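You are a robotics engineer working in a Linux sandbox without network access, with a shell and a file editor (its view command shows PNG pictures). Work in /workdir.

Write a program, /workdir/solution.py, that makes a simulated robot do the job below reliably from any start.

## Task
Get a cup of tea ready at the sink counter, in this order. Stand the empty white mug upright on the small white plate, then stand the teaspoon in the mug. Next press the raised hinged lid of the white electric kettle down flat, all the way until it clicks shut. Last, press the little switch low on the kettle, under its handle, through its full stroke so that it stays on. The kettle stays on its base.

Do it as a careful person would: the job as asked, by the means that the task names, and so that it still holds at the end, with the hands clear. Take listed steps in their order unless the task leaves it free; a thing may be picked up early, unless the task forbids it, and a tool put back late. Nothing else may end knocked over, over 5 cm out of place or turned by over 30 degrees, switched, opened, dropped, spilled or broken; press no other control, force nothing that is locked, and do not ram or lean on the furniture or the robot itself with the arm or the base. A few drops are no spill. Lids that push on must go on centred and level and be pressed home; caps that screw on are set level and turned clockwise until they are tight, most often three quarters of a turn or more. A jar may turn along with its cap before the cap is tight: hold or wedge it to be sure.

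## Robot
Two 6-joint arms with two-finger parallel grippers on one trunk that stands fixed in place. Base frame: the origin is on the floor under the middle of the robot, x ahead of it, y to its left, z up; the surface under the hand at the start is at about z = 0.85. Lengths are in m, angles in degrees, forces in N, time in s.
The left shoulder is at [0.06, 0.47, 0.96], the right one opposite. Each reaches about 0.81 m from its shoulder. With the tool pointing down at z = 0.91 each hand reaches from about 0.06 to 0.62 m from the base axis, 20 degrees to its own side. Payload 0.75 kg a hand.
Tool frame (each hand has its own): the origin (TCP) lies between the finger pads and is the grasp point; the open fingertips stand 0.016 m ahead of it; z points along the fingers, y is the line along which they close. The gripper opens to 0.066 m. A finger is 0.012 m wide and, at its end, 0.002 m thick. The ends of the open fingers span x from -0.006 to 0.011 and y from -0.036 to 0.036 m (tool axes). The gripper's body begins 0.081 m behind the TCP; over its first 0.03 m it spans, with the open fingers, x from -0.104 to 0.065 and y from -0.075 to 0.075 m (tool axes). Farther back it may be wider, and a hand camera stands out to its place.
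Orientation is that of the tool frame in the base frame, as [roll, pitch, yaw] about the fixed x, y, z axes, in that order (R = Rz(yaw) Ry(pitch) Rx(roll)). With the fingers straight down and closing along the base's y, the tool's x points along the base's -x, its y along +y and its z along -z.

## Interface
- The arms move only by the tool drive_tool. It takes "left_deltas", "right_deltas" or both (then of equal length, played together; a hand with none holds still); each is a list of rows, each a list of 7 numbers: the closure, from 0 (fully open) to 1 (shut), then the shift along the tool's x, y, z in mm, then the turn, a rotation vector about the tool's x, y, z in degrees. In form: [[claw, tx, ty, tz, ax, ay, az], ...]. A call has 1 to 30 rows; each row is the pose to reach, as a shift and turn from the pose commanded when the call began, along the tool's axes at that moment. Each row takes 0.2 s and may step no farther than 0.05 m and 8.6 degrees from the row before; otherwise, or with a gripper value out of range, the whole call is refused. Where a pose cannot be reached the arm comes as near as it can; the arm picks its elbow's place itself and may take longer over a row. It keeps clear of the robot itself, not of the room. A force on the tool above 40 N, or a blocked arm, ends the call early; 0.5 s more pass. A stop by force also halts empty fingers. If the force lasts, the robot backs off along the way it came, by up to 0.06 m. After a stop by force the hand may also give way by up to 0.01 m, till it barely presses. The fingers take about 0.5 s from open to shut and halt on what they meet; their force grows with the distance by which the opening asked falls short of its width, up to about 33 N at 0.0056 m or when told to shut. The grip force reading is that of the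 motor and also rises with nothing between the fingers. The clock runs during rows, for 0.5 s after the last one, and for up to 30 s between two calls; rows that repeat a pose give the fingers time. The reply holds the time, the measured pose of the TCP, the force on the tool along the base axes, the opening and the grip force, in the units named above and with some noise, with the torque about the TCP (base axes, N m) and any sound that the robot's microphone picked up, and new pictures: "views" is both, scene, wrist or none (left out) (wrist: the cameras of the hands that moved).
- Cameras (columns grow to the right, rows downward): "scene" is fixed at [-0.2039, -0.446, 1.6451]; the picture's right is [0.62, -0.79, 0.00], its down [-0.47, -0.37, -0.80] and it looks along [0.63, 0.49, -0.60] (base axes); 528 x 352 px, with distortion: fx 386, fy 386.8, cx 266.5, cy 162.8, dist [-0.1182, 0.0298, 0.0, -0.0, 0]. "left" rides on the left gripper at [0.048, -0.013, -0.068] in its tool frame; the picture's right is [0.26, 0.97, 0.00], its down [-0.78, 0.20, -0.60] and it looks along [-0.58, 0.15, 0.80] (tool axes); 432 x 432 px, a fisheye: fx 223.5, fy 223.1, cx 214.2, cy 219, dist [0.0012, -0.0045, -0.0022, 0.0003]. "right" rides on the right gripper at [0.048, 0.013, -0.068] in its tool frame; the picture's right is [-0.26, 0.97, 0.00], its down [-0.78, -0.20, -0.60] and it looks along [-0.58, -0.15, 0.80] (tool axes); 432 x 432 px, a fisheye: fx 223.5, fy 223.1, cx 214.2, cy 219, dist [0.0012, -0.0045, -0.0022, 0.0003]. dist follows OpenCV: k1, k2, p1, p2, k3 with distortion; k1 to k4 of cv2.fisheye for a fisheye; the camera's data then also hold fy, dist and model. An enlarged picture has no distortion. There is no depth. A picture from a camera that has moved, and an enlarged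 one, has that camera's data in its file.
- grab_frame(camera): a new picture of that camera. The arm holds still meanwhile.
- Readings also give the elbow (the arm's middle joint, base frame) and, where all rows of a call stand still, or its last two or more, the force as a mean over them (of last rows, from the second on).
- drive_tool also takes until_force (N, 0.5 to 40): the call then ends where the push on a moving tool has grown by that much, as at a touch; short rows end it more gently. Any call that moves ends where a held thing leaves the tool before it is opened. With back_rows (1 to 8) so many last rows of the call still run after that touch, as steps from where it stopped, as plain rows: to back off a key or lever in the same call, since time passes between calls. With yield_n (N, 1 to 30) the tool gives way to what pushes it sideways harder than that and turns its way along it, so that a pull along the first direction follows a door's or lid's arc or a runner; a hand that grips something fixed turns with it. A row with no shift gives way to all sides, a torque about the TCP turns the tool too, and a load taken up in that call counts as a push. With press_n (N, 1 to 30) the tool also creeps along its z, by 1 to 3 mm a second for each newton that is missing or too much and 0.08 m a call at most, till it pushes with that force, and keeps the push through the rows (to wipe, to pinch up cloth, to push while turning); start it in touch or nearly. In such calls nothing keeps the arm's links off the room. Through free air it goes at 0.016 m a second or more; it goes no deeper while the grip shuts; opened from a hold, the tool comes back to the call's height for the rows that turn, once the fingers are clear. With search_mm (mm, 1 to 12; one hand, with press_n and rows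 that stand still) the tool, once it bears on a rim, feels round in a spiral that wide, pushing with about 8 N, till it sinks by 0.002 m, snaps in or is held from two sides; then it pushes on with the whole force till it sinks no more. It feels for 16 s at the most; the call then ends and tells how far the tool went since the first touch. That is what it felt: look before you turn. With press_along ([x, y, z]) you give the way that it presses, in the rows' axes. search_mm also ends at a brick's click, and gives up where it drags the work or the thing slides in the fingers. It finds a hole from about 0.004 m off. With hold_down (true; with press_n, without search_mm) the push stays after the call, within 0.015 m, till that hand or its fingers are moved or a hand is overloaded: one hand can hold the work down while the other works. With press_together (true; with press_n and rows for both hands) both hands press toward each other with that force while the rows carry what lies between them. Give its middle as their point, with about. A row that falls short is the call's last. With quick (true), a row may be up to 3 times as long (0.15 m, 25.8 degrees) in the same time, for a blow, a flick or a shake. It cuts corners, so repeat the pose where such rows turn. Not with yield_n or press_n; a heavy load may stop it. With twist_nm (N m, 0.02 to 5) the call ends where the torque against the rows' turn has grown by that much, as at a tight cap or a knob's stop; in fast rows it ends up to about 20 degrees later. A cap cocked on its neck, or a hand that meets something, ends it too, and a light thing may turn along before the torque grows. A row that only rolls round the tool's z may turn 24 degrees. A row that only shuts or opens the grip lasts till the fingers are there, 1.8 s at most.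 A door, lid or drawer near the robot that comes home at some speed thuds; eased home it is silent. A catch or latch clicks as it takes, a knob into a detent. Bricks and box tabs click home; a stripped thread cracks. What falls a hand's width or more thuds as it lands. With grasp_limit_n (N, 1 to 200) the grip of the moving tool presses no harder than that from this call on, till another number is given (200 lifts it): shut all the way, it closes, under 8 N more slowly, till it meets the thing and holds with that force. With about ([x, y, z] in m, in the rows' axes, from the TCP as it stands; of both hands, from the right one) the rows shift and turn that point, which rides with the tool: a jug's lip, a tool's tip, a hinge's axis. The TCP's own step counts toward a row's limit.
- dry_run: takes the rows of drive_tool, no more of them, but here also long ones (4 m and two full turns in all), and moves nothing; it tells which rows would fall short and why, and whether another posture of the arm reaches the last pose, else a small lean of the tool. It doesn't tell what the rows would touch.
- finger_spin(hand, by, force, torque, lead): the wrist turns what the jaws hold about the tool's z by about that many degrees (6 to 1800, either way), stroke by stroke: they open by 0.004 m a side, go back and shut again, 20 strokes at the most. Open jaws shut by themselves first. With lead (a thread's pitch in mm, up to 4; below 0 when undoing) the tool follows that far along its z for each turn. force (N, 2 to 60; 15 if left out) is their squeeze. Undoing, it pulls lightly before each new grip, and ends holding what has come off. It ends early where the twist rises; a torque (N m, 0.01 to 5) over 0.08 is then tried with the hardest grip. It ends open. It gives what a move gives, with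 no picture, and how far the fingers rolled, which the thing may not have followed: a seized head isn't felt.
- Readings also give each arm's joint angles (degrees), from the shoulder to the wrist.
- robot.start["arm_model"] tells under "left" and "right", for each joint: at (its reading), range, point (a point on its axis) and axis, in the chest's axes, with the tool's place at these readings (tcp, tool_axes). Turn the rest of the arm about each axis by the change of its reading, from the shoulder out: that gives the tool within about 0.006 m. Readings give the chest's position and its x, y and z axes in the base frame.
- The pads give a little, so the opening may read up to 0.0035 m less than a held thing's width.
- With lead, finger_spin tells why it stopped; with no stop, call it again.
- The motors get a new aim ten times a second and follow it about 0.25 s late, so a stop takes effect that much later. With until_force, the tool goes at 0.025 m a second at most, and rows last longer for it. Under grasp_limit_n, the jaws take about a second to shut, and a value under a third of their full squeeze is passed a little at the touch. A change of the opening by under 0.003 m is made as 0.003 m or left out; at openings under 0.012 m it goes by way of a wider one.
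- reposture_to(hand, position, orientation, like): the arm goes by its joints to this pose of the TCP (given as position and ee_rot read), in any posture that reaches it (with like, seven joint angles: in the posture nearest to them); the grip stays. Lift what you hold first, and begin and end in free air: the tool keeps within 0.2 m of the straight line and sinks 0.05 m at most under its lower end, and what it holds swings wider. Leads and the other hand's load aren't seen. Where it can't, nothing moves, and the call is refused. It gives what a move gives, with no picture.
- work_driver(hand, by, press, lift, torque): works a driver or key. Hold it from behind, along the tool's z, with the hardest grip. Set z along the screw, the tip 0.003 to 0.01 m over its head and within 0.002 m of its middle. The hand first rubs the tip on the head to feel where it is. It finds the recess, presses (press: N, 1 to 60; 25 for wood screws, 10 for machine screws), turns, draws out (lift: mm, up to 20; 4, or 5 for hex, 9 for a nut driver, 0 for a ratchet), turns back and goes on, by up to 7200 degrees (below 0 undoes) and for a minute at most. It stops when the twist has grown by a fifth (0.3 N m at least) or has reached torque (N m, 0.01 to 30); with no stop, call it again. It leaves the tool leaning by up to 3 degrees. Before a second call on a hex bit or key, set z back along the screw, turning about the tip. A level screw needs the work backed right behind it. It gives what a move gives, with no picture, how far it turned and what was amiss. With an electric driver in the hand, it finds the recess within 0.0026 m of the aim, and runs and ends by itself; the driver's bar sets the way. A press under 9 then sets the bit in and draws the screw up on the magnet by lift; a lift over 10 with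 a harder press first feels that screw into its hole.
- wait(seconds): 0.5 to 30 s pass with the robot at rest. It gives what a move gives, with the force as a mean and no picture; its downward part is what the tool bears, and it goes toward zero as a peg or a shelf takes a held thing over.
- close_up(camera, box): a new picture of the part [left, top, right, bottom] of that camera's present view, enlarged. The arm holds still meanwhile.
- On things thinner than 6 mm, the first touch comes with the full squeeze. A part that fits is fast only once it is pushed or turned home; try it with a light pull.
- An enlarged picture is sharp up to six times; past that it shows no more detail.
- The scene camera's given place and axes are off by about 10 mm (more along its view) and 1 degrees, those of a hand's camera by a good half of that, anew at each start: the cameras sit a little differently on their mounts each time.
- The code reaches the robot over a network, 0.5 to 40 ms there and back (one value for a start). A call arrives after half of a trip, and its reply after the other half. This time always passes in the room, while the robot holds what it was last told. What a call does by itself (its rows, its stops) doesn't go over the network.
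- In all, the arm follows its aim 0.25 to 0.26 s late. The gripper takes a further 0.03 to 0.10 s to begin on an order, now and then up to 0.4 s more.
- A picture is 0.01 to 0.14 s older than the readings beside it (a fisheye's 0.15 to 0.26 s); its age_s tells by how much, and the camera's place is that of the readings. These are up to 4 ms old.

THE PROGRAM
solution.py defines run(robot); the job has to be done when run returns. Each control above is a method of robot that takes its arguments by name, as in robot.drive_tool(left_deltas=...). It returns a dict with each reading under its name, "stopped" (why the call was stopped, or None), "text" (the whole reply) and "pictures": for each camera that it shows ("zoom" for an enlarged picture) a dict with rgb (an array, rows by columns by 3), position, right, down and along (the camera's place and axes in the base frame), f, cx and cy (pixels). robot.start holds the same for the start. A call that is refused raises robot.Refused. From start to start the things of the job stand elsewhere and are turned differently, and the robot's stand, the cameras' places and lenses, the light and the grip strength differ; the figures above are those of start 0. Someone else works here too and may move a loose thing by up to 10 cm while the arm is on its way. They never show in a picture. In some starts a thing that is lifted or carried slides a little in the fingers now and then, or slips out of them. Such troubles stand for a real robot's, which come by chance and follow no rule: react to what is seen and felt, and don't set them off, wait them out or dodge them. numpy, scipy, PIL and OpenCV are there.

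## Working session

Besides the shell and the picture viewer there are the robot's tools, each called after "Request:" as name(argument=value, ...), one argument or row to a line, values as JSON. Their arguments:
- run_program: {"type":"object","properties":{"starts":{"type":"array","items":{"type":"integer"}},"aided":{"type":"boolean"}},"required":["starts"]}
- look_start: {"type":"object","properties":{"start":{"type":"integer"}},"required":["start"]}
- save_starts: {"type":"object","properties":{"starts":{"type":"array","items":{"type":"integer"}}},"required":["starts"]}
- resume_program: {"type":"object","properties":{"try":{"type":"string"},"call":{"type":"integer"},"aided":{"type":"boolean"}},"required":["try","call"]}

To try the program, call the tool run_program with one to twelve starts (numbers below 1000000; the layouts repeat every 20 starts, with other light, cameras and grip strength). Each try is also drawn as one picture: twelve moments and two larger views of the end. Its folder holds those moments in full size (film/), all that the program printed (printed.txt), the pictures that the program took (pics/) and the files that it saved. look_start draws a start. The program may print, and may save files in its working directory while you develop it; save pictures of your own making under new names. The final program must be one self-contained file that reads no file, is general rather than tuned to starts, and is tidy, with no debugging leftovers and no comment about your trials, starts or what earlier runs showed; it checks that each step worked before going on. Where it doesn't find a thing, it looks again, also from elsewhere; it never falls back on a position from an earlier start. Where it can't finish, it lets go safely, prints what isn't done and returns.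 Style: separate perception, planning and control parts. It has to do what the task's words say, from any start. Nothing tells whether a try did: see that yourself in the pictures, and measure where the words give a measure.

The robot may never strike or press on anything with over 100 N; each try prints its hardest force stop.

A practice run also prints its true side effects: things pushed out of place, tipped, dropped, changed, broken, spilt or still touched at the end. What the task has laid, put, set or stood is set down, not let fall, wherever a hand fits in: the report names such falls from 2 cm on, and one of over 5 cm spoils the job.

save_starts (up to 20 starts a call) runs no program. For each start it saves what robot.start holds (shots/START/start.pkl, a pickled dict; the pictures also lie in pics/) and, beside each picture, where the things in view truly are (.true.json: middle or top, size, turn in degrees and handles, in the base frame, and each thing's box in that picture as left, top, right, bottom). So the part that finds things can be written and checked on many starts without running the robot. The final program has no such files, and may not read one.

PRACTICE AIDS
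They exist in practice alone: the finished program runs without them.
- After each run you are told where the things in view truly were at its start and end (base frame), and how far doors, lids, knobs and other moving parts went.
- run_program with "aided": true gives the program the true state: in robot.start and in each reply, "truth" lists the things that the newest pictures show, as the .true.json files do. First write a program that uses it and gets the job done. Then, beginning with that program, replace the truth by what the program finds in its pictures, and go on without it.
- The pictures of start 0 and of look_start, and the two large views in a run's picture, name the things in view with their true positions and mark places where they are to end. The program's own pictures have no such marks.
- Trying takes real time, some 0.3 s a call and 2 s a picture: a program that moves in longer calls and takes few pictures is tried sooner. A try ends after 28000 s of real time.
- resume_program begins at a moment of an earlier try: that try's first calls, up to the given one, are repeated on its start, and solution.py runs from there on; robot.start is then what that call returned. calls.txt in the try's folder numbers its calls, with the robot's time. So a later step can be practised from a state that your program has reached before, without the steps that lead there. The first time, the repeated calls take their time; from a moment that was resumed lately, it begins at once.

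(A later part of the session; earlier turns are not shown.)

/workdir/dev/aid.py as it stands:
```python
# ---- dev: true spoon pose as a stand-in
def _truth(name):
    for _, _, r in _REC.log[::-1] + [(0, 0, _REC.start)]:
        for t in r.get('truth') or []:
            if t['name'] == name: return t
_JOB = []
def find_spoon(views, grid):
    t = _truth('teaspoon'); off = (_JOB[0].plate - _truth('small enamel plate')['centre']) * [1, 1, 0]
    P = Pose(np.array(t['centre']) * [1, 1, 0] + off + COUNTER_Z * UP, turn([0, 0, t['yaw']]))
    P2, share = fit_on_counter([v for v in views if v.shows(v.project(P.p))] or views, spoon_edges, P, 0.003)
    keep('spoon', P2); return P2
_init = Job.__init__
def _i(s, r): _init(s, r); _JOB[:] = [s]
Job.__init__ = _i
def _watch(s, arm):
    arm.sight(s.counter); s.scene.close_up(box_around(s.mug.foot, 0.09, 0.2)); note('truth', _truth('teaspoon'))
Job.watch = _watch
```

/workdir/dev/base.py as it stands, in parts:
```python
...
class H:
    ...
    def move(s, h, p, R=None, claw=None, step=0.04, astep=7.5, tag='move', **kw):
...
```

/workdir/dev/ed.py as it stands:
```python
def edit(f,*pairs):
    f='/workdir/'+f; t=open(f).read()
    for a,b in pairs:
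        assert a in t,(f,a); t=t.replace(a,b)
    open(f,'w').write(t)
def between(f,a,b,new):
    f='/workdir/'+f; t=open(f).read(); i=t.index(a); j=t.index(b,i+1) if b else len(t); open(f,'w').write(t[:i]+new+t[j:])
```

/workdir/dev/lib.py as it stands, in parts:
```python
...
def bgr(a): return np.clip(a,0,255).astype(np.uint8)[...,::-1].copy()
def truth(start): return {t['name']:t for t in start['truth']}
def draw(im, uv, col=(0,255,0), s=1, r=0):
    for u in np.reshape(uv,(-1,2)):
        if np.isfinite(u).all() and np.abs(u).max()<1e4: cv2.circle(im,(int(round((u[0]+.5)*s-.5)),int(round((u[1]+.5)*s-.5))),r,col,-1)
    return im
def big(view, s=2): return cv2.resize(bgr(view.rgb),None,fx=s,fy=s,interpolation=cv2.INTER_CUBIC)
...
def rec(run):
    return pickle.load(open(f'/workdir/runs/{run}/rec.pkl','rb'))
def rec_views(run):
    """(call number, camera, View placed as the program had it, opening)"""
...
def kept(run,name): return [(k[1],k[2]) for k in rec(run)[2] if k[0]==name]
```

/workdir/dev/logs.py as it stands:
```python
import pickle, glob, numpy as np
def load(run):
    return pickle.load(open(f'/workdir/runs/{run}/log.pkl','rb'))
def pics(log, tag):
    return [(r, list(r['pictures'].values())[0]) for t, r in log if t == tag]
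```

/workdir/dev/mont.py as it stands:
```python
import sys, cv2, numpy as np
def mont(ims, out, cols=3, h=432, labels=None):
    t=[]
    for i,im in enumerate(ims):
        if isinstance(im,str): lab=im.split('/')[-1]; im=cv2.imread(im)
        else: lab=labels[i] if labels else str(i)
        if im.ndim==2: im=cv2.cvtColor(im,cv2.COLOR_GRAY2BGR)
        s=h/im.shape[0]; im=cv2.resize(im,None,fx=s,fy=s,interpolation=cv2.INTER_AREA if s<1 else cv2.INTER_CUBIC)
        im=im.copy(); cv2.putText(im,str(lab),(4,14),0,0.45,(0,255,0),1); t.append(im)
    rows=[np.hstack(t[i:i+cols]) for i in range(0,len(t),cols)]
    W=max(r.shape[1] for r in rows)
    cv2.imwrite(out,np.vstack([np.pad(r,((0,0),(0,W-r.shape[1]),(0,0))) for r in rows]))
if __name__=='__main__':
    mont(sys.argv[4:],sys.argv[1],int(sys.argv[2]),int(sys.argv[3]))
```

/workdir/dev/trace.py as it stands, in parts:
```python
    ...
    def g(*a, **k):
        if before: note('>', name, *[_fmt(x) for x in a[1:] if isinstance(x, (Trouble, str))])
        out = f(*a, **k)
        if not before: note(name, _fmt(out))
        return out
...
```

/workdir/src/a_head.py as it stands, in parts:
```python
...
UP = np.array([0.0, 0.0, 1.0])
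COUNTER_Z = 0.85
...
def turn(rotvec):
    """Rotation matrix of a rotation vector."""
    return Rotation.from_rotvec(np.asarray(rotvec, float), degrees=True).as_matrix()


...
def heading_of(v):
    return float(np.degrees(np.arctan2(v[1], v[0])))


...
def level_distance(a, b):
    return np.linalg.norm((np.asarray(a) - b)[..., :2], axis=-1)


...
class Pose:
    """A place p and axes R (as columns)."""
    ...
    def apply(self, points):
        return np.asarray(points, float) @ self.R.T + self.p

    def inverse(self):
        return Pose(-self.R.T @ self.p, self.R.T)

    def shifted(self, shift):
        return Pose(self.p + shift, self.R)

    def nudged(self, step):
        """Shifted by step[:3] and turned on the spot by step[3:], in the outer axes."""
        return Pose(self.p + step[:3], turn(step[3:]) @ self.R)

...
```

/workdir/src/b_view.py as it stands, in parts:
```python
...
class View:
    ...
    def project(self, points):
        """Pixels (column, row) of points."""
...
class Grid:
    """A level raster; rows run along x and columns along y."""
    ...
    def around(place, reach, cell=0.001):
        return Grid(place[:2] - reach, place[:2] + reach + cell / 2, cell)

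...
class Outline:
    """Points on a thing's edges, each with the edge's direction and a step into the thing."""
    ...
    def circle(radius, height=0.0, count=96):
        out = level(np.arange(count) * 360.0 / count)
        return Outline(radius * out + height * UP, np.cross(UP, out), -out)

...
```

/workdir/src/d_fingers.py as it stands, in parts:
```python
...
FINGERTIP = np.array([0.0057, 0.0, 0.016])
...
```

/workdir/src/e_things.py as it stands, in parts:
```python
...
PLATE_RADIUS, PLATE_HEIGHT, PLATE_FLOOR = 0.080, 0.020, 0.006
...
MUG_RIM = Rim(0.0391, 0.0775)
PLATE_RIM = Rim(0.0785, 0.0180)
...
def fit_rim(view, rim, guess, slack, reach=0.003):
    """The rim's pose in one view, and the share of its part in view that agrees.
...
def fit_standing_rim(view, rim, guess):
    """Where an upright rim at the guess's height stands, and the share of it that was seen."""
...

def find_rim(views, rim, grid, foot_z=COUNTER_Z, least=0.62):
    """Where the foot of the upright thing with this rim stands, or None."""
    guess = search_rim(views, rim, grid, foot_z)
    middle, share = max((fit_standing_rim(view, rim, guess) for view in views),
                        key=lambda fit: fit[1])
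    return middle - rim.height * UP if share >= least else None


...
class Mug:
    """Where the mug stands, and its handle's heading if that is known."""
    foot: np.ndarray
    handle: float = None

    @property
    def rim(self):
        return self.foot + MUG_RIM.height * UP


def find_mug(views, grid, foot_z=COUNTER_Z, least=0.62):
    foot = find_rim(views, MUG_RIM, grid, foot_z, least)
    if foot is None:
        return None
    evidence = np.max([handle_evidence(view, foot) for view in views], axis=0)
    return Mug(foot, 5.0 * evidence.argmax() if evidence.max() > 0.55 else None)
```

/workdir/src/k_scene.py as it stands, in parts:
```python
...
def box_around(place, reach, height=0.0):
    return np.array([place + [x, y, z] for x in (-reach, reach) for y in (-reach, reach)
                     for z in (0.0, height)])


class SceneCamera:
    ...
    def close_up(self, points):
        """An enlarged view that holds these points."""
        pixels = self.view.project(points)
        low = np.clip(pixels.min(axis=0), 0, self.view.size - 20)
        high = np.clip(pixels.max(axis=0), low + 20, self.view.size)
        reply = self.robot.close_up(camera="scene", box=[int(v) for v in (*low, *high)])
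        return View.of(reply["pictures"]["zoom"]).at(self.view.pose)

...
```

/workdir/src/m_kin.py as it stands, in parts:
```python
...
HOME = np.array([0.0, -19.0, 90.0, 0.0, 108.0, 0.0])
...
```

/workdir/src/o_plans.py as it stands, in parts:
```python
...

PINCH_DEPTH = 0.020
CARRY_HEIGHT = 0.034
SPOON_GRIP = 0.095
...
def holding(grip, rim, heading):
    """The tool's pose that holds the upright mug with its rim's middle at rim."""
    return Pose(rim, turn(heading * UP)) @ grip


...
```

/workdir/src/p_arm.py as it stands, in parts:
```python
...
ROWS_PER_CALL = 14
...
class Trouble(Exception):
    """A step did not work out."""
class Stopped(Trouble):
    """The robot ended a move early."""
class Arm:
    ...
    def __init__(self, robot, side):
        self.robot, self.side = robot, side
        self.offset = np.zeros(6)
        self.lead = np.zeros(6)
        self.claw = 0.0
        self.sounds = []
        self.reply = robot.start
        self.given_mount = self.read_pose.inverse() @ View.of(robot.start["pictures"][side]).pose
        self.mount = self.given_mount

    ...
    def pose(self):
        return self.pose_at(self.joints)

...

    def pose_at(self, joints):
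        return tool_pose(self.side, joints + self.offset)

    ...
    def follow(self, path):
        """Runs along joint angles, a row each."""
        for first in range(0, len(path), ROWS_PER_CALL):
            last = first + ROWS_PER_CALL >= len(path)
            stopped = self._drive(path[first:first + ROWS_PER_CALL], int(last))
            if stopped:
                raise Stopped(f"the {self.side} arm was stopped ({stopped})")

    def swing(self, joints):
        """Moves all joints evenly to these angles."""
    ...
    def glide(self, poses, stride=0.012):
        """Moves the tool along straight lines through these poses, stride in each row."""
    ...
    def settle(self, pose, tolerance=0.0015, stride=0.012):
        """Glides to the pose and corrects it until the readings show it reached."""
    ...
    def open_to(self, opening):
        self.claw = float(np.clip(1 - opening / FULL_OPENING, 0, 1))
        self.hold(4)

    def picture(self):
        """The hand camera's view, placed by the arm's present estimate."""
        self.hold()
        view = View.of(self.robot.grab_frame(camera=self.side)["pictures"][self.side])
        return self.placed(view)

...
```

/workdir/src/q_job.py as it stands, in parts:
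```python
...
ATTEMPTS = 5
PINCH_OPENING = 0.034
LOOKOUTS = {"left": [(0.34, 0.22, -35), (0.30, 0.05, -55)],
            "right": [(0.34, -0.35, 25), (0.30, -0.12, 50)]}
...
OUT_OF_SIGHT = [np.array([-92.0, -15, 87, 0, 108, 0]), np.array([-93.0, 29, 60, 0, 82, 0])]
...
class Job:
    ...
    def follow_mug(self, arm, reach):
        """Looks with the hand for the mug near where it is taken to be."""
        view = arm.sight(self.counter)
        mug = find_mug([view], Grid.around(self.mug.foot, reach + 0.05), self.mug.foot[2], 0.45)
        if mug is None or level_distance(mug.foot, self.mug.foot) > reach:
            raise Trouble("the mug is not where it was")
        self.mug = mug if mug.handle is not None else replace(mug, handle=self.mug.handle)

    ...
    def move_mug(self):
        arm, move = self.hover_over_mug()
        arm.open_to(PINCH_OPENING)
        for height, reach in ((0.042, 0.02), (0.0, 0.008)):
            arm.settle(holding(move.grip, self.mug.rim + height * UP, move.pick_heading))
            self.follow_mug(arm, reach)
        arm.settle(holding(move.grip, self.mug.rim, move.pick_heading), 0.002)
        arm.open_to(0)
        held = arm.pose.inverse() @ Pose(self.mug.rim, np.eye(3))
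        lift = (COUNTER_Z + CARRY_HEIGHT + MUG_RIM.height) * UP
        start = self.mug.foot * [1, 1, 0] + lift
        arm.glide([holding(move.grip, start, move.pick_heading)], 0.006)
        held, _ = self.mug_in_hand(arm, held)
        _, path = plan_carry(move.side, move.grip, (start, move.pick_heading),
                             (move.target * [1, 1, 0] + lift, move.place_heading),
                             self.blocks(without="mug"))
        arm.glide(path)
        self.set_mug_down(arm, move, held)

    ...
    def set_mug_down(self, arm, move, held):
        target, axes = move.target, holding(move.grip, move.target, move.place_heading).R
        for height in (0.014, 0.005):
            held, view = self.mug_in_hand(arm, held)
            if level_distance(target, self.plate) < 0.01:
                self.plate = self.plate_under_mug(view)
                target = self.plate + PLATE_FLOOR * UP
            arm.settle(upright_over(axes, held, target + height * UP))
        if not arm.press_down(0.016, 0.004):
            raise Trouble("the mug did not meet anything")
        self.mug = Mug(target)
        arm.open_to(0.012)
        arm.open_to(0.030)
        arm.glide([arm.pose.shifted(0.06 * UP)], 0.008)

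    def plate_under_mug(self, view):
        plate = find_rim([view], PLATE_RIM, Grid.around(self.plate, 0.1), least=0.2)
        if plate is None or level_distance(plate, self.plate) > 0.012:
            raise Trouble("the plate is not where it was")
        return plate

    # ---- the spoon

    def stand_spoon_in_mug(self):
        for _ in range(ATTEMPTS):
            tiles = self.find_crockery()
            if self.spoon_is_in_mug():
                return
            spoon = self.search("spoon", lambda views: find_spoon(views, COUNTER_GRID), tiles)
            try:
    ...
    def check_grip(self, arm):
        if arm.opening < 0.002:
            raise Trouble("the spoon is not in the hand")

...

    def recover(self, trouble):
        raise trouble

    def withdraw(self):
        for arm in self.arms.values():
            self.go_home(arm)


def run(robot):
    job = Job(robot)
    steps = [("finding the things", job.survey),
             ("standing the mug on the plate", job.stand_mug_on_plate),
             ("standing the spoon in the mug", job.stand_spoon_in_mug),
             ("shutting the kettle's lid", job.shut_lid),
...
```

View /workdir/view/a.png

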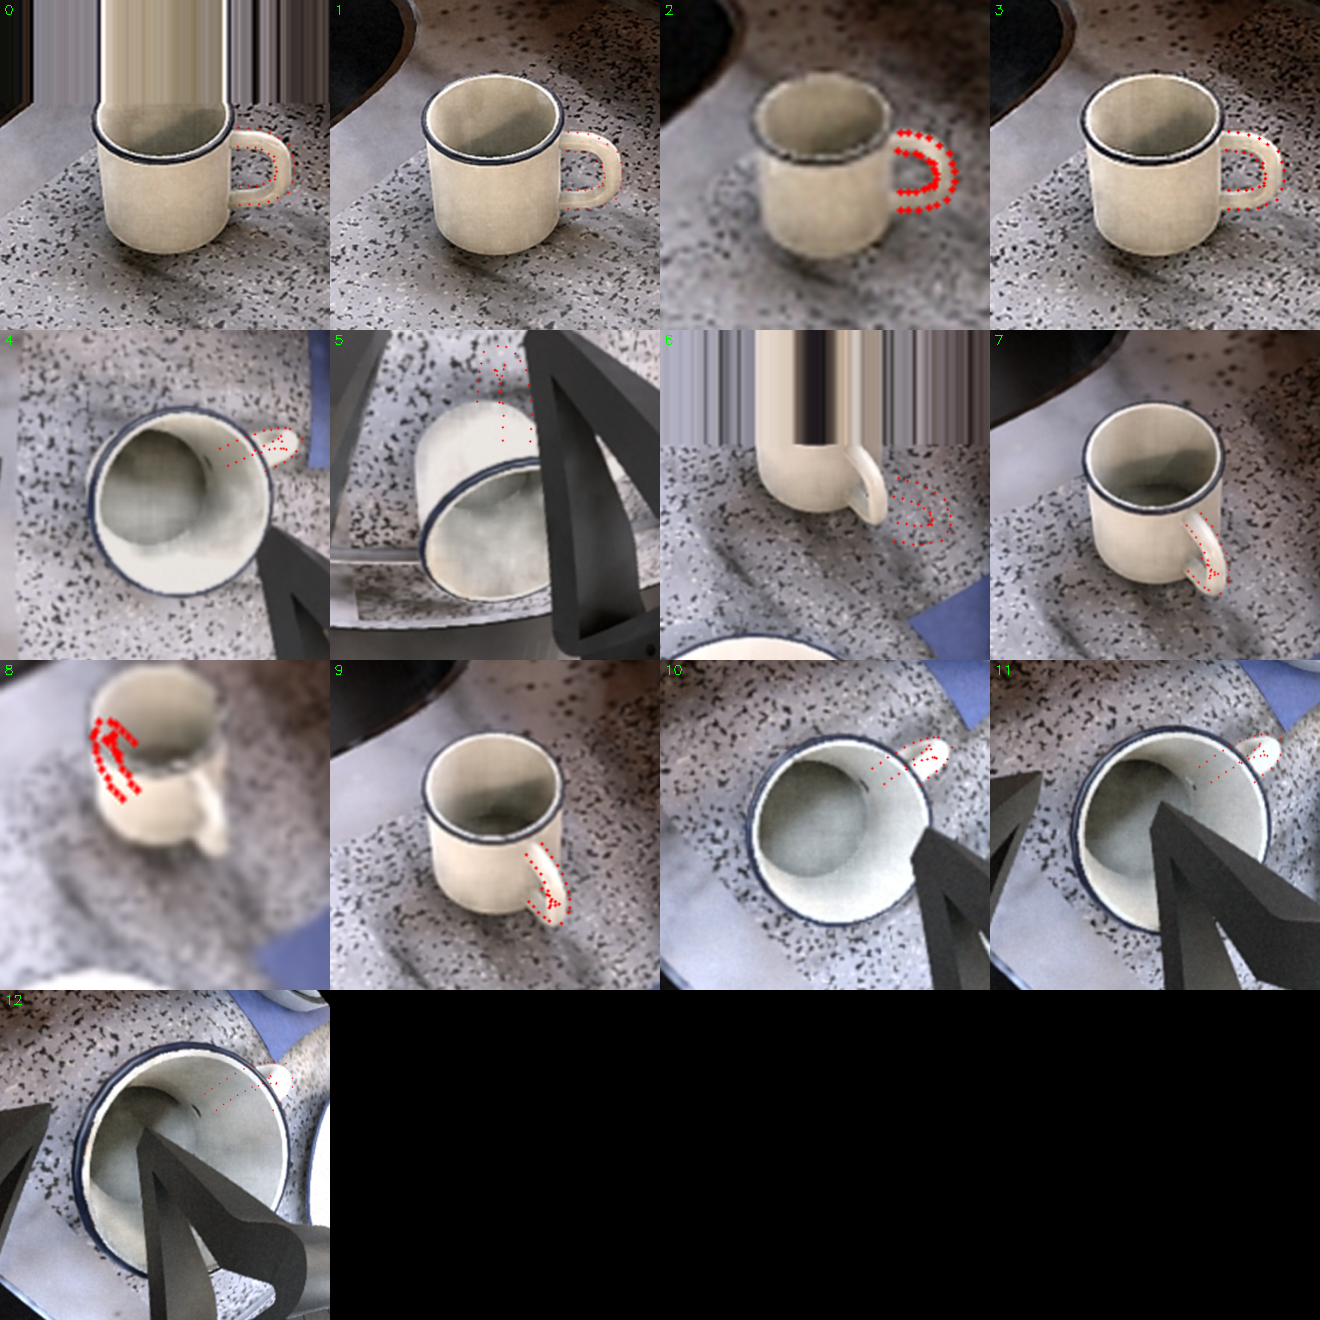

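```bash
cd /workdir && cat > /tmp/e.py <<'EOF'
exec(open('/workdir/dev/ed.py').read())
edit('src/e_things.py',("foot_z=COUNTER_Z, least=0.62):\n    \"\"\"Where","foot_z=COUNTER_Z, least=0.7):\n    \"\"\"Where"),
 ("def find_mug(views, grid, foot_z=COUNTER_Z, least=0.62):\n    foot = find_rim(views, MUG_RIM, grid, foot_z, least)","def find_mug(views, grid, foot_z=COUNTER_Z):\n    foot = find_rim(views, MUG_RIM, grid, foot_z)"),
 ("evidence.max() > 0.55","evidence.max() > 0.52"))
edit('src/p_arm.py',
 ("        self.sounds = []\n","        self.sounds, self.trail = [], []\n"),
 ("""    def pose_at(self, joints):""","""    @property
    def is_holding(self):
        return self.claw == 1 and self.opening > 0.002

    def is_at(self, joints):
        return np.abs(self.joints - joints).max() < 12

    def pose_at(self, joints):"""),
 ("""            if stopped:
                raise Stopped(f"the {self.side} arm was stopped ({stopped})")
""","""            if stopped:
                raise Stopped(f"the {self.side} arm was stopped ({stopped})")
            self.trail.extend(path[first:first + ROWS_PER_CALL])
"""),
 ("""    def picture(self):
        \"\"\"The hand""","""    def grasp(self):
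        self.open_to(0)
        self.trail = [self.joints]

    def put_back(self):
        \"\"\"Takes what it holds back the way it came, and lets go of it there.\"\"\"
        way = self.trail[::-1]
        self.swing(way[0])
        self.follow(way)
        self.open_to(PINCH_OPENING)

    def back_off(self, distance):
        self.glide([self.pose.shifted(-distance * self.pose.R[:, 2])], 0.008)

    def picture(self):
        \"\"\"The hand"""))
edit('src/o_plans.py',("PINCH_DEPTH = 0.020\nCARRY_HEIGHT = 0.034","PINCH_OPENING, PINCH_DEPTH = 0.034, 0.020\nCARRY_HEIGHT = 0.031"))
edit('src/q_job.py',("PINCH_OPENING = 0.034\n",""),
 ("""        mug = find_mug([view], Grid.around(self.mug.foot, reach + 0.05), self.mug.foot[2], 0.45)""",
  """        mug = find_mug([view], Grid.around(self.mug.foot, 0.16), self.mug.foot[2])"""),
 ("for height, reach in ((0.042, 0.02), (0.0, 0.008)):","for height, reach in ((0.045, 0.02), (0.026, 0.012), (0.0, 0.008)):"),
 ("""        arm.open_to(0)
        held =""","""        arm.grasp()
        held ="""),
 ("""        arm.glide([holding(move.grip, start, move.pick_heading)], 0.006)
""","""        arm.settle(holding(move.grip, start, move.pick_heading), 0.003, 0.006)
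"""),
 ("""            if level_distance(target, self.plate) < 0.01:
                self.plate = self.plate_under_mug(view)
                target = self.plate + PLATE_FLOOR * UP
""","""            self.check_plate(view)
"""),
 ("""        arm.open_to(0)
        bowl =""","""        arm.grasp()
        bowl ="""),
 ("        if arm.opening < 0.002:\n","        if not arm.is_holding:\n"))
between('src/q_job.py','    def plate_under_mug','    # ---- the spoon','''    def check_plate(self, hand_view):
        """Makes sure that what shows of the plate's rim is where it was."""
        rim = Pose(self.plate + PLATE_RIM.height * UP, np.eye(3))
        for view in (hand_view, self.scene.close_up(box_around(self.plate, 0.09, 0.02))):
            middle, share = fit_standing_rim(view, PLATE_RIM, rim)
            if share > 0.3 and level_distance(middle, self.plate) < 0.006:
                return
        raise Trouble("the plate is not where it was")

''')
between('src/q_job.py','    def recover','    def withdraw','''    def recover(self, trouble):
        """Puts back what a hand still holds, and draws the hands away from things."""
        print(f"Beginning this step again, because {trouble}.")
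        for arm in self.arms.values():
            if arm.is_at(HOME) or arm.is_at(OUT_OF_SIGHT[-1]):
                continue
            try:
                if arm.is_holding:
                    arm.put_back()
            finally:
                arm.back_off(0.07)

''')
EOF
python /tmp/e.py; dev/mk.sh dev/aid.py; python - <<'EOF'
exec(open('/workdir/dev/lib.py').read())
s,log,k=rec('005_start0')
print(sorted(set(round(r['right_gripper_width'],4) for n,kw,r in log if 'right_gripper_width' in r)))
EOF
```

```text
[0.0, 0.066]
```

Request:
run_program(
  starts=[0,5],
  aided=true,
)

```text
start 0: the program ran to its end; ended at 198 s after 131 calls; force stops 0; side effects: grounds mug is still touched; picture: runs/007_start0/film.png
truly, at the start (base frame, m): white mug middle [0.47, 0.12, 0.889], turned -60.0 degrees; small enamel plate middle [0.354, -0.099, 0.86], turned -104.0 degrees; teaspoon middle [0.464, -0.325, 0.853], turned 132.0 degrees; grounds mug top [0.461, 0.136, 0.856], turned -60.0 degrees; kettle lid middle [0.593, -0.125, 1.119], turned to 82.0 degrees (shut 0.0, open 82.0); kettle switch middle [0.602, -0.177, 0.889], turned to 0.0 degrees (shut 0.0, open 14.0); water jug middle [0.416, -0.6, 0.925], turned 0.0 degrees; sponge middle [0.281, -0.379, 0.87]; sink tap middle [0.603, 0.46, 1.053], turned to 0.0 degrees (shut 0.0, open 120.0); immersion heater middle [0.448, -0.48, 0.867], turned 180.0 degrees; coffee bean jar lid middle [0.26, -0.76, 0.964], turned -90.0 degrees; coffee bean jar middle [0.26, -0.76, 0.909], turned -90.0 degrees; sink blind winder middle [0.652, -0.426, 1.344], turned to 0.0 degrees (shut 0.0, open 1440.0); immersion heater plug middle [0.688, -0.55, 1.0], turned -90.0 degrees; kettle base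 plug middle [0.688, -0.36, 1.0], turned -90.0 degrees; immersion heater switch middle [0.67, -0.66, 0.993], turned to -0.0 degrees (shut 0.0, open 55.0)
truly, at the end (base frame, m): white mug middle [0.329, 0.524, 1.143], turned 78.0 degrees; small enamel plate middle [0.354, -0.099, 0.86], turned -104.0 degrees; teaspoon middle [0.464, -0.325, 0.853], turned 132.0 degrees; grounds mug top [0.343, 0.503, 1.115], turned 78.0 degrees; kettle lid middle [0.593, -0.125, 1.119], turned to 82.0 degrees (shut 0.0, open 82.0); kettle switch middle [0.602, -0.177, 0.889], turned to 0.0 degrees (shut 0.0, open 14.0); water jug middle [0.416, -0.6, 0.925], turned 0.0 degrees; sponge middle [0.281, -0.379, 0.87]; sink tap middle [0.603, 0.46, 1.053], turned to 0.0 degrees (shut 0.0, open 120.0); immersion heater middle [0.448, -0.48, 0.867], turned 180.0 degrees; coffee bean jar lid middle [0.26, -0.76, 0.964], turned -90.0 degrees; coffee bean jar middle [0.26, -0.76, 0.909], turned -90.0 degrees; sink blind winder middle [0.652, -0.426, 1.344], turned to 0.0 degrees (shut 0.0, open 1440.0); immersion heater plug middle [0.688, -0.55, 1.0], turned -90.0 degrees; kettle base plug middle [0.688, -0.36, 1.0], turned -90.0 degrees
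truly, parts that move: kettle lid turns from 0 (shut) to 82 (open) degrees: 82 at the start, 82 to 82 on the way, 82 at the end; kettle switch turns from 0 (shut) to 14 (open) degrees: 0 at the start, 0 to 0 on the way, 0 at the end; sink tap turns from 0 (shut) to 120 (open) degrees: 0 at the start, 0 to 0 on the way, 0 at the end; sink blind winder turns from 0 (shut) to 1440 (open) degrees: 0 at the start, 0 to 0 on the way, 0 at the end; immersion heater switch turns from 0 (shut) to 55 (open) degrees: -0 at the start, -0 to -0 on the way, -0 at the end
Beginning this step again, because the mug is not where it was.
Beginning this step again, because the mug is not in the hand.
Beginning this step again, because the mug is not in the hand.
Not done, because the mug was not found: standing the mug on the plate; standing the spoon in the mug; shutting the kettle's lid; switching the kettle on

start 5: the program ran to its end; ended at 513 s after 322 calls; force stops 0; side effects: none; picture: runs/007_start5/film.png
truly, at the start (base frame, m): white mug middle [0.5, 0.181, 0.889], turned -91.0 degrees; small enamel plate middle [0.355, 0.035, 0.859], turned -76.0 degrees; teaspoon middle [0.445, -0.275, 0.853], turned 3.0 degrees; grounds mug top [0.5, 0.2, 0.856], turned -91.0 degrees; kettle lid middle [0.593, -0.075, 1.119], turned to 82.0 degrees (shut 0.0, open 82.0); kettle switch middle [0.602, -0.127, 0.889], turned to 0.0 degrees (shut 0.0, open 14.0); water jug middle [0.416, -0.55, 0.925], turned 0.0 degrees; coffee bean jar lid middle [0.26, -0.71, 0.964], turned -90.0 degrees; sponge middle [0.281, -0.329, 0.87]; sink tap middle [0.603, 0.51, 1.053], turned to 0.0 degrees (shut 0.0, open 120.0); immersion heater middle [0.448, -0.43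, 0.867], turned 180.0 degrees; coffee bean jar middle [0.26, -0.71, 0.909], turned -90.0 degrees; sink blind winder middle [0.652, -0.376, 1.344], turned to 0.0 degrees (shut 0.0, open 1440.0); immersion heater plug middle [0.688, -0.5, 1.0], turned -90.0 degrees; ground coffee jar lid middle [0.25, -0.82, 0.934], turned -90.0 degrees; immersion heater switch middle [0.67, -0.61, 0.993], turned to -0.0 degrees (shut 0.0, open 55.0)
truly, at the end (base frame, m): white mug middle [0.351, 0.02, 0.894], turned -113.0 degrees; small enamel plate middle [0.355, 0.035, 0.859], turned -76.0 degrees; teaspoon middle [0.446, -0.289, 0.853], turned 5.0 degrees; grounds mug top [0.359, 0.037, 0.861], turned -113.0 degrees; kettle lid middle [0.593, -0.075, 1.119], turned to 82.0 degrees (shut 0.0, open 82.0); kettle switch middle [0.602, -0.127, 0.889], turned to 0.0 degrees (shut 0.0, open 14.0); water jug middle [0.416, -0.55, 0.925], turned 0.0 degrees; coffee bean jar lid middle [0.26, -0.71, 0.964], turned -90.0 degrees; sink tap middle [0.603, 0.51, 1.053], turned to 0.0 degrees (shut 0.0, open 120.0); sponge middle [0.281, -0.329, 0.87]; immersion heater middle [0.448, -0.43, 0.867], turned 180.0 degrees; coffee bean jar middle [0.26, -0.71, 0.909], turned -90.0 degrees; sink blind winder middle [0.652, -0.376, 1.344], turned to 0.0 degrees (shut 0.0, open 1440.0); immersion heater plug middle [0.688, -0.5, 1.0], turned -90.0 degrees; ground coffee jar lid middle [0.25, -0.82, 0.934], turned -90.0 degrees; immersion heater switch middle [0.67, -0.61, 0.993], turned to -0.0 degrees (shut 0.0, open 55.0)
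truly, parts that move: kettle lid turns from 0 (shut) to 82 (open) degrees: 82 at the start, 82 to 82 on the way, 82 at the end; kettle switch turns from 0 (shut) to 14 (open) degrees: 0 at the start, 0 to 0 on the way, 0 at the end; sink tap turns from 0 (shut) to 120 (open) degrees: 0 at the start, 0 to 0 on the way, 0 at the end; sink blind winder turns from 0 (shut) to 1440 (open) degrees: 0 at the start, 0 to 0 on the way, 0 at the end; immersion heater switch turns from 0 (shut) to 55 (open) degrees: -0 at the start, -0 to -0 on the way, -0 at the end
Beginning this step again, because the mug is not where it was.
Beginning this step again, because the mug is not where it was.
Beginning this step again, because the mug is not where it was.
Beginning this step again, because the mug is not where it was.
Beginning this step again, because the mug is not where it was.
Not done, because the spoon did not come to stand in the mug: standing the spoon in the mug; shutting the kettle's lid; switching the kettle on
```

```bash
cd /workdir && cut -c1-170 runs/007_start0/notes.txt | tail -n +8 | head -75; echo; cut -c1-200 runs/007_start5/notes.txt | sed -n '20,75p'
```

```text
[16]   rim plate [356.7, -99.4, 850.0] [1.0, 1.0, 0.52]
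[16]   rim mug  [0.08, 0.07, 0.06]
[16] find_mug None
[16]   rim mug  [0.0, 0.98, 1.0]
[16] find_mug Mug[464.7, 132.5, 850.0] 295.0
[16] plan_mug_onto_plate Move left tilt 33 y+1 top -20 -42 m0.79
[23]   sight l 446 [19, -4, -21, -1, 2, -1] tip [501, 158, 979] open 66.0
[23]   rim mug  [1.0]
[23] find_mug Mug[464.1, 132.0, 850.0] None
[31]   sight l 311 [3, 1, 0, 0, 0, 0] tip [485, 164, 954] open 34.0
[31]   rim mug  [1.0]
[31] find_mug Mug[519.6, 161.2, 850.0] 300.0
[31] > recover the mug is not where it was
[38]   rim plate [356.7, -99.4, 850.0] [1.0, 1.0, 0.52]
[38]   rim mug  [0.06, 0.08, 0.06]
[38] find_mug None
[38]   rim mug  [0.0, 0.0, 1.0]
[38] find_mug Mug[520.1, 161.7, 850.0] 290.0
[38] plan_mug_onto_plate Move left tilt 33 y+1 top -14 -42 m0.78
[45]   sight l 387 [-2, -1, 0, 0, 0, 0] tip [531, 192, 1004] open 66.0
[45]   rim mug  [1.0]
[45] find_mug Mug[519.6, 161.2, 850.0] 300.0
[53]   sight l 281 [2, -1, 1, 0, 0, 0] tip [536, 193, 954] open 34.0
[53]   rim mug  [1.0]
[53] find_mug Mug[519.4, 161.1, 850.0] 300.0
[57]   sight l 290 [1, 0, 0, 0, 0, 0] tip [534, 194, 934] open 34.0
[57]   rim mug  [1.0]
[57] find_mug Mug[519.4, 160.9, 850.0] 300.0
[60]   sight l 301 [0, 0, 0, 0, 0, 0] tip [536, 195, 907] open 34.0
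[60]   rim mug  [1.0]
[60] find_mug Mug[519.6, 160.9, 850.0] None
[65]   sight l 184 [-2, 0, -1, 0, 0, 0] tip [534, 194, 937] open 3.1
[65] held None moved None 0.54 19
[65] > recover the mug is not in the hand
[76]   rim plate [356.7, -99.4, 850.0] [1.0, 1.0, 0.52]
[76]   rim mug  [0.06, 0.12, 0.03]
[76] find_mug None
[76]   rim mug  [0.0, 0.0, 1.0]
[76] find_mug Mug[502.4, 170.0, 850.0] 265.0
[76] plan_mug_onto_plate Move left tilt 33 y+1 top -14 -42 m0.79
[84]   sight l 407 [-2, 2, -2, 0, 0, 0] tip [515, 204, 1002] open 66.0
[84]   rim mug  [1.0]
[84] find_mug Mug[501.8, 169.5, 850.0] None
[92]   sight l 315 [3, -1, 2, 0, 0, 0] tip [520, 201, 955] open 34.0
[92]   rim mug  [1.0]
[92] find_mug Mug[501.8, 169.3, 850.0] None
[96]   sight l 315 [1, -1, 0, 0, 0, 0] tip [517, 202, 934] open 34.0
[96]   rim mug  [1.0]
[96] find_mug Mug[501.9, 169.3, 850.0] None
[99]   sight l 314 [1, 0, 1, 0, 0, 0] tip [518, 202, 909] open 34.0
[99]   rim mug  [1.0]
[99] find_mug Mug[502.0, 169.1, 850.0] None
[104]   sight l 226 [-2, 0, -1, 0, 0, 0] tip [516, 204, 937] open 2.0
[104] held None moved None 0.5 19
[104] > recover the mug is not in the hand
[112]   rim plate [356.7, -99.4, 850.0] [1.0, 1.0, 0.52]
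[112]   rim mug  [0.06, 0.09, 0.03]
[112] find_mug None
[112]   rim mug  [0.0, 0.0, 0.01]
[112] find_mug None
[115]   sight l 100 [-21, 15, -9, 2, 0, 0] tip [314, 241, 1022] open 2.0
[115]   rim mug  [0.0]
[115] find_mug None
[115]   rim mug  [0.18]
[115] find_mug None
[118]   sight l 205 [-4, 8, 2, 0, 0, 0] tip [292, 61, 1031] open 2.0
[118]   rim mug  [0.0]
[118] find_mug None
[118]   rim mug  [0.21]
[118] find_mug None
[126]   sight r 547 [4, 1, -2, -3, 0, 1] tip [338, -353, 1027] open 66.0
[126]   rim mug  [0.35]
[126] find_mug None
[126]   rim mug  [0.19]
[126] find_mug None

[33]   sight l 229 [1, 0, 1, 0, 0, 0] tip [530, 214, 934] open 33.9
[33]   rim mug  [1.0]
[33] find_mug Mug[499.3, 196.1, 850.0] 270.0
[36]   sight l 163 [-1, 1, -1, 0, 0, 0] tip [530, 215, 905] open 33.9
[36]   rim mug  [1.0]
[36] find_mug Mug[498.9, 196.5, 850.0] 270.0
[42]   sight l 205 [0, 0, 1, 0, 0, 0] tip [529, 214, 939] open 4.9
[42] held P[495.9, 196.7, 959.6]h-0z[-0.04, 0.0, 1.0] moved [-1.1, 0.6, 0.3, -0.5, -3.0, -0.0] 1.02 1
[46]   sight l 184 [1, 2, 0, 0, 0, 0] tip [392, 38, 939] open 4.9
[46] held P[354.4, 35.7, 958.4]h-24z[-0.04, 0.03, 1.0] moved [-0.0, -0.2, -0.4, -0.4, 0.5, 0.0] 1.02 1
[52]   sight l 155 [0, 0, 0, 0, 0, 0] tip [393, 37, 927] open 4.9
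[52] held P[356.2, 34.1, 948.0]h-24z[0.0, 0.0, 1.0] moved [-0.0, -0.1, -0.1, -0.1, 0.0, -0.0] 0.98 1
[58] press 68.5 65.3/5 62.0/9 62.3/10 62.1/13
[68]   rim plate [355.4, 33.3, 850.0] [0.56, 0.91, 0.85]
[68]   rim mug  [0.0, 1.0, 1.0]
[68] find_mug Mug[358.7, 33.8, 856.0] 245.0
[68] > stand_spoon_in_mug
[71]   rim plate [355.4, 33.4, 850.0] [0.56, 0.91, 0.85]
[71]   rim mug  [0.0, 1.0, 1.0]
[71] find_mug Mug[358.7, 33.8, 856.0] 245.0
[71] find_spoon P[445.1, -276.0, 850.0]h3z[0.0, 0.0, 1.0]
[80]   sight r 321 [-5, 0, 0, 3, 1, 0] tip [406, -277, 935] open 66.1
[80] find_spoon P[444.7, -275.6, 850.0]h3z[0.0, 0.0, 1.0]
[88]   sight r 193 [0, 0, -1, 0, 0, 0] tip [413, -278, 890] open 66.1
[93]   sight r 76 [-1, 0, 0, 0, 0, 0] tip [412, -278, 858] open 33.9
[97] press 5.2 2.6/6 -0.3/13 -0.3/19
[101]   sight r 127 [0, 0, 1, 0, 0, 0] tip [409, -274, 875] open 11.9
[107]   sight r 25 [-2, -4, 0, 1, -1, 0] tip [327, 24, 1063] open 11.9
[107]   rim mug  [0.2]
[107] find_mug None
[107] > recover the mug is not where it was
[123]   rim plate [355.4, 33.3, 850.0] [0.56, 0.91, 0.85]
[123]   rim mug  [0.0, 1.0, 1.0]
[123] find_mug Mug[358.7, 33.8, 856.0] 245.0
[123] find_spoon P[446.2, -282.1, 850.0]h4z[0.0, 0.0, 1.0]
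[132]   sight r 361 [5, 11, 5, 2, 1, 3] tip [420, -274, 940] open 66.1
[132] find_spoon P[446.0, -281.6, 850.0]h4z[0.0, 0.0, 1.0]
[137]   sight r 195 [0, 0, 0, 0, 0, 0] tip [414, -283, 889] open 66.1
[143]   sight r 74 [0, 0, 0, 0, 0, 0] tip [414, -283, 858] open 33.9
[150] press 3.8 -0.1/3 -0.5/8 -0.7/12
[154]   sight r 115 [0, 0, 1, 0, 0, 0] tip [411, -284, 873] open 11.9
[160]   sight r 28 [0, -2, 1, 1, -1, 0] tip [327, 26, 1063] open 11.9
[160]   rim mug  [0.14]
[160] find_mug None
[160] > recover the mug is not where it was
[176]   rim plate [355.4, 33.3, 850.0] [0.56, 0.91, 0.85]
[176]   rim mug  [0.0, 1.0, 1.0]
[176] find_mug Mug[358.7, 33.8, 856.0] 245.0
[176] find_spoon P[448.0, -284.8, 850.0]h4z[0.0, 0.0, 1.0]
[185]   sight r 346 [1, 8, 4, 2, 1, 2] tip [416, -278, 937] open 66.1
[185] find_spoon P[447.5, -284.5, 850.0]h4z[0.0, 0.0, 1.0]
[190]   sight r 192 [0, 0, 0, 0, 0, 0] tip [415, -286, 889] open 66.1
[197]   sight r 74 [0, 0, 0, 0, 0, 0] tip [415, -286, 857] open 33.9
[201] press 3.9 0.9/6 -0.5/14 -0.5/15
[205]   sight r 124 [1, 0, 0, 0, 0, 0] tip [415, -287, 873] open 11.9
[211]   sight r None [0, 0, 0, 0, 0, 0] tip [327, 26, 1062] open 12.3
```

```bash
cd /workdir && rm -f view/a.png && python - <<'EOF'
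exec(open('/workdir/dev/lib.py').read())
V0={i:v for i,c,v,o in rec_views('007_start0')}; V5={i:v for i,c,v,o in rec_views('007_start5')}
L=[(0,60),(0,65),(0,104),(5,46),(5,88),(5,93),(5,101),(5,107)]
mont([bgr((V0 if a==0 else V5)[i].rgb) for a,i in L],'/workdir/view/a.png',4,432,L)
s,log,k=rec('007_start0')
for i in range(60,70):
    n,kw,r=log[i]; t=truth(r).get('grounds mug') if r.get('truth') else None
    print(i+1,n,r.get('left_gripper_width'),r.get('left_grip_force'),r.get('stopped'),t and t)
EOF
```

```text
61 drive_tool 0.0034 33.0 None {'name': 'grounds mug', 'top': [0.492, 0.163, 0.861], 'size': [0.053, 0.053], 'yaw': -88.0}
62 drive_tool 0.0031 33.4 None {'name': 'grounds mug', 'top': [0.493, 0.172, 0.879], 'size': [0.053, 0.053], 'yaw': -87.0}
63 drive_tool 0.0031 33.5 None {'name': 'grounds mug', 'top': [0.496, 0.17, 0.886], 'size': [0.053, 0.053], 'yaw': -87.0}
64 drive_tool 0.0031 32.9 None {'name': 'grounds mug', 'top': [0.496, 0.17, 0.887], 'size': [0.053, 0.053], 'yaw': -87.0}
65 grab_frame None None None {'name': 'grounds mug', 'top': [0.496, 0.17, 0.887], 'size': [0.053, 0.053], 'yaw': -87.0}
66 drive_tool 0.0031 33.2 None {'name': 'grounds mug', 'top': [0.498, 0.171, 0.889], 'size': [0.053, 0.053], 'yaw': -87.0}
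67 drive_tool 0.0031 32.5 None {'name': 'grounds mug', 'top': [0.498, 0.173, 0.859], 'size': [0.053, 0.053], 'yaw': -86.0}
68 drive_tool 0.0343 0.0 None {'name': 'grounds mug', 'top': [0.499, 0.174, 0.856], 'size': [0.053, 0.053], 'yaw': -91.0}
69 drive_tool 0.0343 0.0 None {'name': 'grounds mug', 'top': [0.499, 0.174, 0.856], 'size': [0.053, 0.053], 'yaw': -91.0}
70 drive_tool 0.0343 0.0 None {'name': 'grounds mug', 'top': [0.499, 0.174, 0.856], 'size': [0.053, 0.053], 'yaw': -91.0}
```

View /workdir/view/a.png

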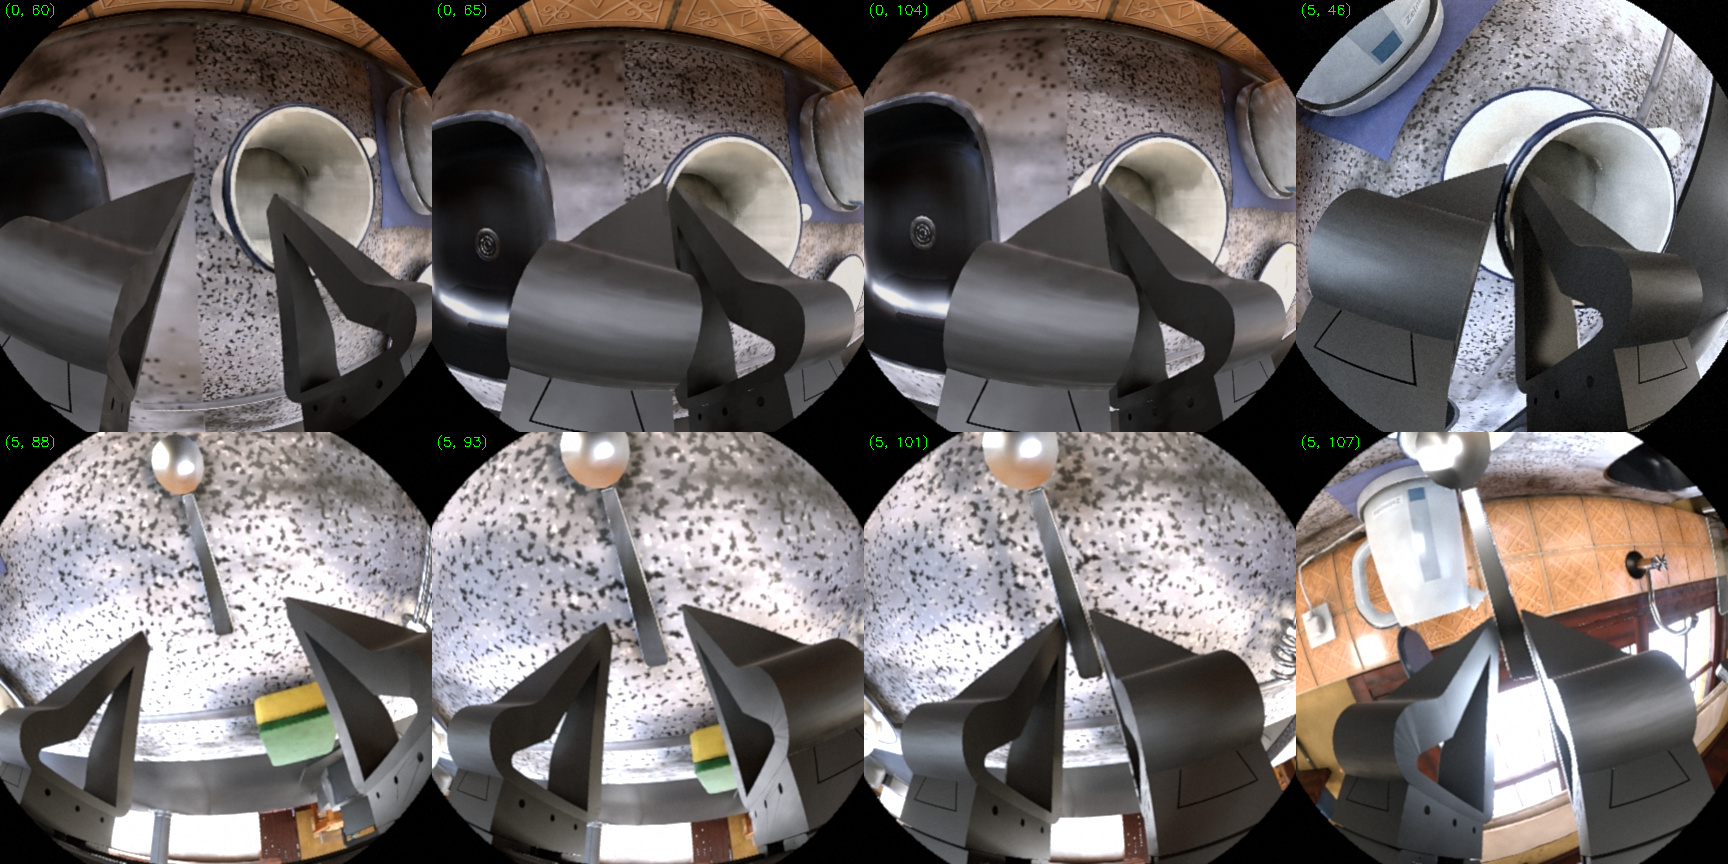

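```bash
cd /workdir && rm -f view/a.png && cat > dev/t23.py <<'EOF'
exec(open('/workdir/dev/lib.py').read())
ims=[]
for run,pairs in (('007_start0',((60,65,[.5196,.1609]),(99,104,[.502,.1691]))),('007_start5',((36,42,[.4989,.1965]),))):
    V={i:v for i,c,v,o in rec_views(run)}; M={k[1][0]:Pose(*k[1][1]) for k in kept(run,'mount')}['left']
    for a,b,xy in pairs:
        T0=V[a].pose@M.inverse(); T1=V[b].pose@M.inverse(); rim0=Pose(np.r_[xy,.85+MUG_RIM.height],np.eye(3)); g=T1@T0.inverse()@rim0
        h=heading_of(T0.R[:,2]); Hh=turn(h*UP)
        fits=[fit_rim(V[b],MUG_RIM,g.nudged(np.r_[Hh@[x,y,z],0,0,0]),[.01,.01,.01,15],0.006) for x in (0,-.01,-.02,-.03) for y in (0,.008) for z in (0,-.008)]
        P,sh=max(fits,key=lambda f:f[1]); tip=T1.apply(FINGERTIP)
        print(run,b,round(sh,2),'before: tip in heading frame',1000*Hh.T@(T0.apply(FINGERTIP)-rim0.p),'after',1000*Hh.T@(tip-P.p),'axis',Hh.T@P.R[:,2],'tip in mug',1000*Hh.T@P.inverse().apply(tip))
        im=big(V[b],2); draw(im,V[b].project(P.apply(Outline.circle(MUG_RIM.radius).points)),(0,255,0),2,1); ims.append(im[150:700,300:850])
s,log,k=rec('007_start0')
for i in (98,99,100,101,102):
    n,kw,r=log[i]; t=truth(r).get('grounds mug'); print(i+1,r.get('left_gripper_width'),t['top'],t['yaw'],truth(r)['white mug'])
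cv2.imwrite('/workdir/view/a.png',np.hstack(ims))
EOF
python dev/t23.py
```

```text
007_start0 65 0.5 before: tip in heading frame [  7.734  36.86  -20.224] after [ 19.716  41.117 -13.77 ] axis [0.052 0.017 0.998] tip in mug [ 20.273  41.393 -12.024]
007_start0 104 0.48 before: tip in heading frame [  7.878  36.13  -18.592] after [ 21.095  39.684 -13.523] axis [-0.009 -0.054  0.999] tip in mug [ 21.138  38.795 -15.837]
007_start5 42 1.1 before: tip in heading frame [  4.988  35.547 -22.114] after [  7.265  37.123 -20.204] axis [-0.028 -0.026  0.999] tip in mug [  6.37   36.644 -21.348]
99 None [0.499, 0.174, 0.856] -91.0 {'name': 'white mug', 'centre': [0.498, 0.155, 0.889], 'size': [0.117, 0.078, 0.078], 'yaw': -91.0, 'tilt': 0, 'foot_top_z': [0.85, 0.928], 'handles': [[0.498, 0.104, 0.894]]}
100 0.0024 [0.481, 0.165, 0.859] -118.0 {'name': 'white mug', 'centre': [0.473, 0.152, 0.894], 'size': [0.117, 0.078, 0.078], 'yaw': -118.0, 'tilt': 6, 'foot_top_z': [0.848, 0.94], 'handles': [[0.45, 0.107, 0.905]]}
101 0.002 [0.483, 0.183, 0.876] -116.0 {'name': 'white mug', 'centre': [0.474, 0.164, 0.908], 'size': [0.117, 0.078, 0.078], 'yaw': -116.0, 'tilt': 4, 'foot_top_z': [0.864, 0.951], 'handles': [[0.452, 0.118, 0.91]]}
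102 0.002 [0.483, 0.181, 0.881] -116.0 {'name': 'white mug', 'centre': [0.475, 0.162, 0.913], 'size': [0.117, 0.078, 0.078], 'yaw': -116.0, 'tilt': 3, 'foot_top_z': [0.87, 0.956], 'handles': [[0.453, 0.115, 0.915]]}
103 0.002 [0.483, 0.18, 0.881] -116.0 {'name': 'white mug', 'centre': [0.475, 0.162, 0.913], 'size': [0.117, 0.078, 0.078], 'yaw': -116.0, 'tilt': 3, 'foot_top_z': [0.87, 0.956], 'handles': [[0.453, 0.115, 0.916]]}
```

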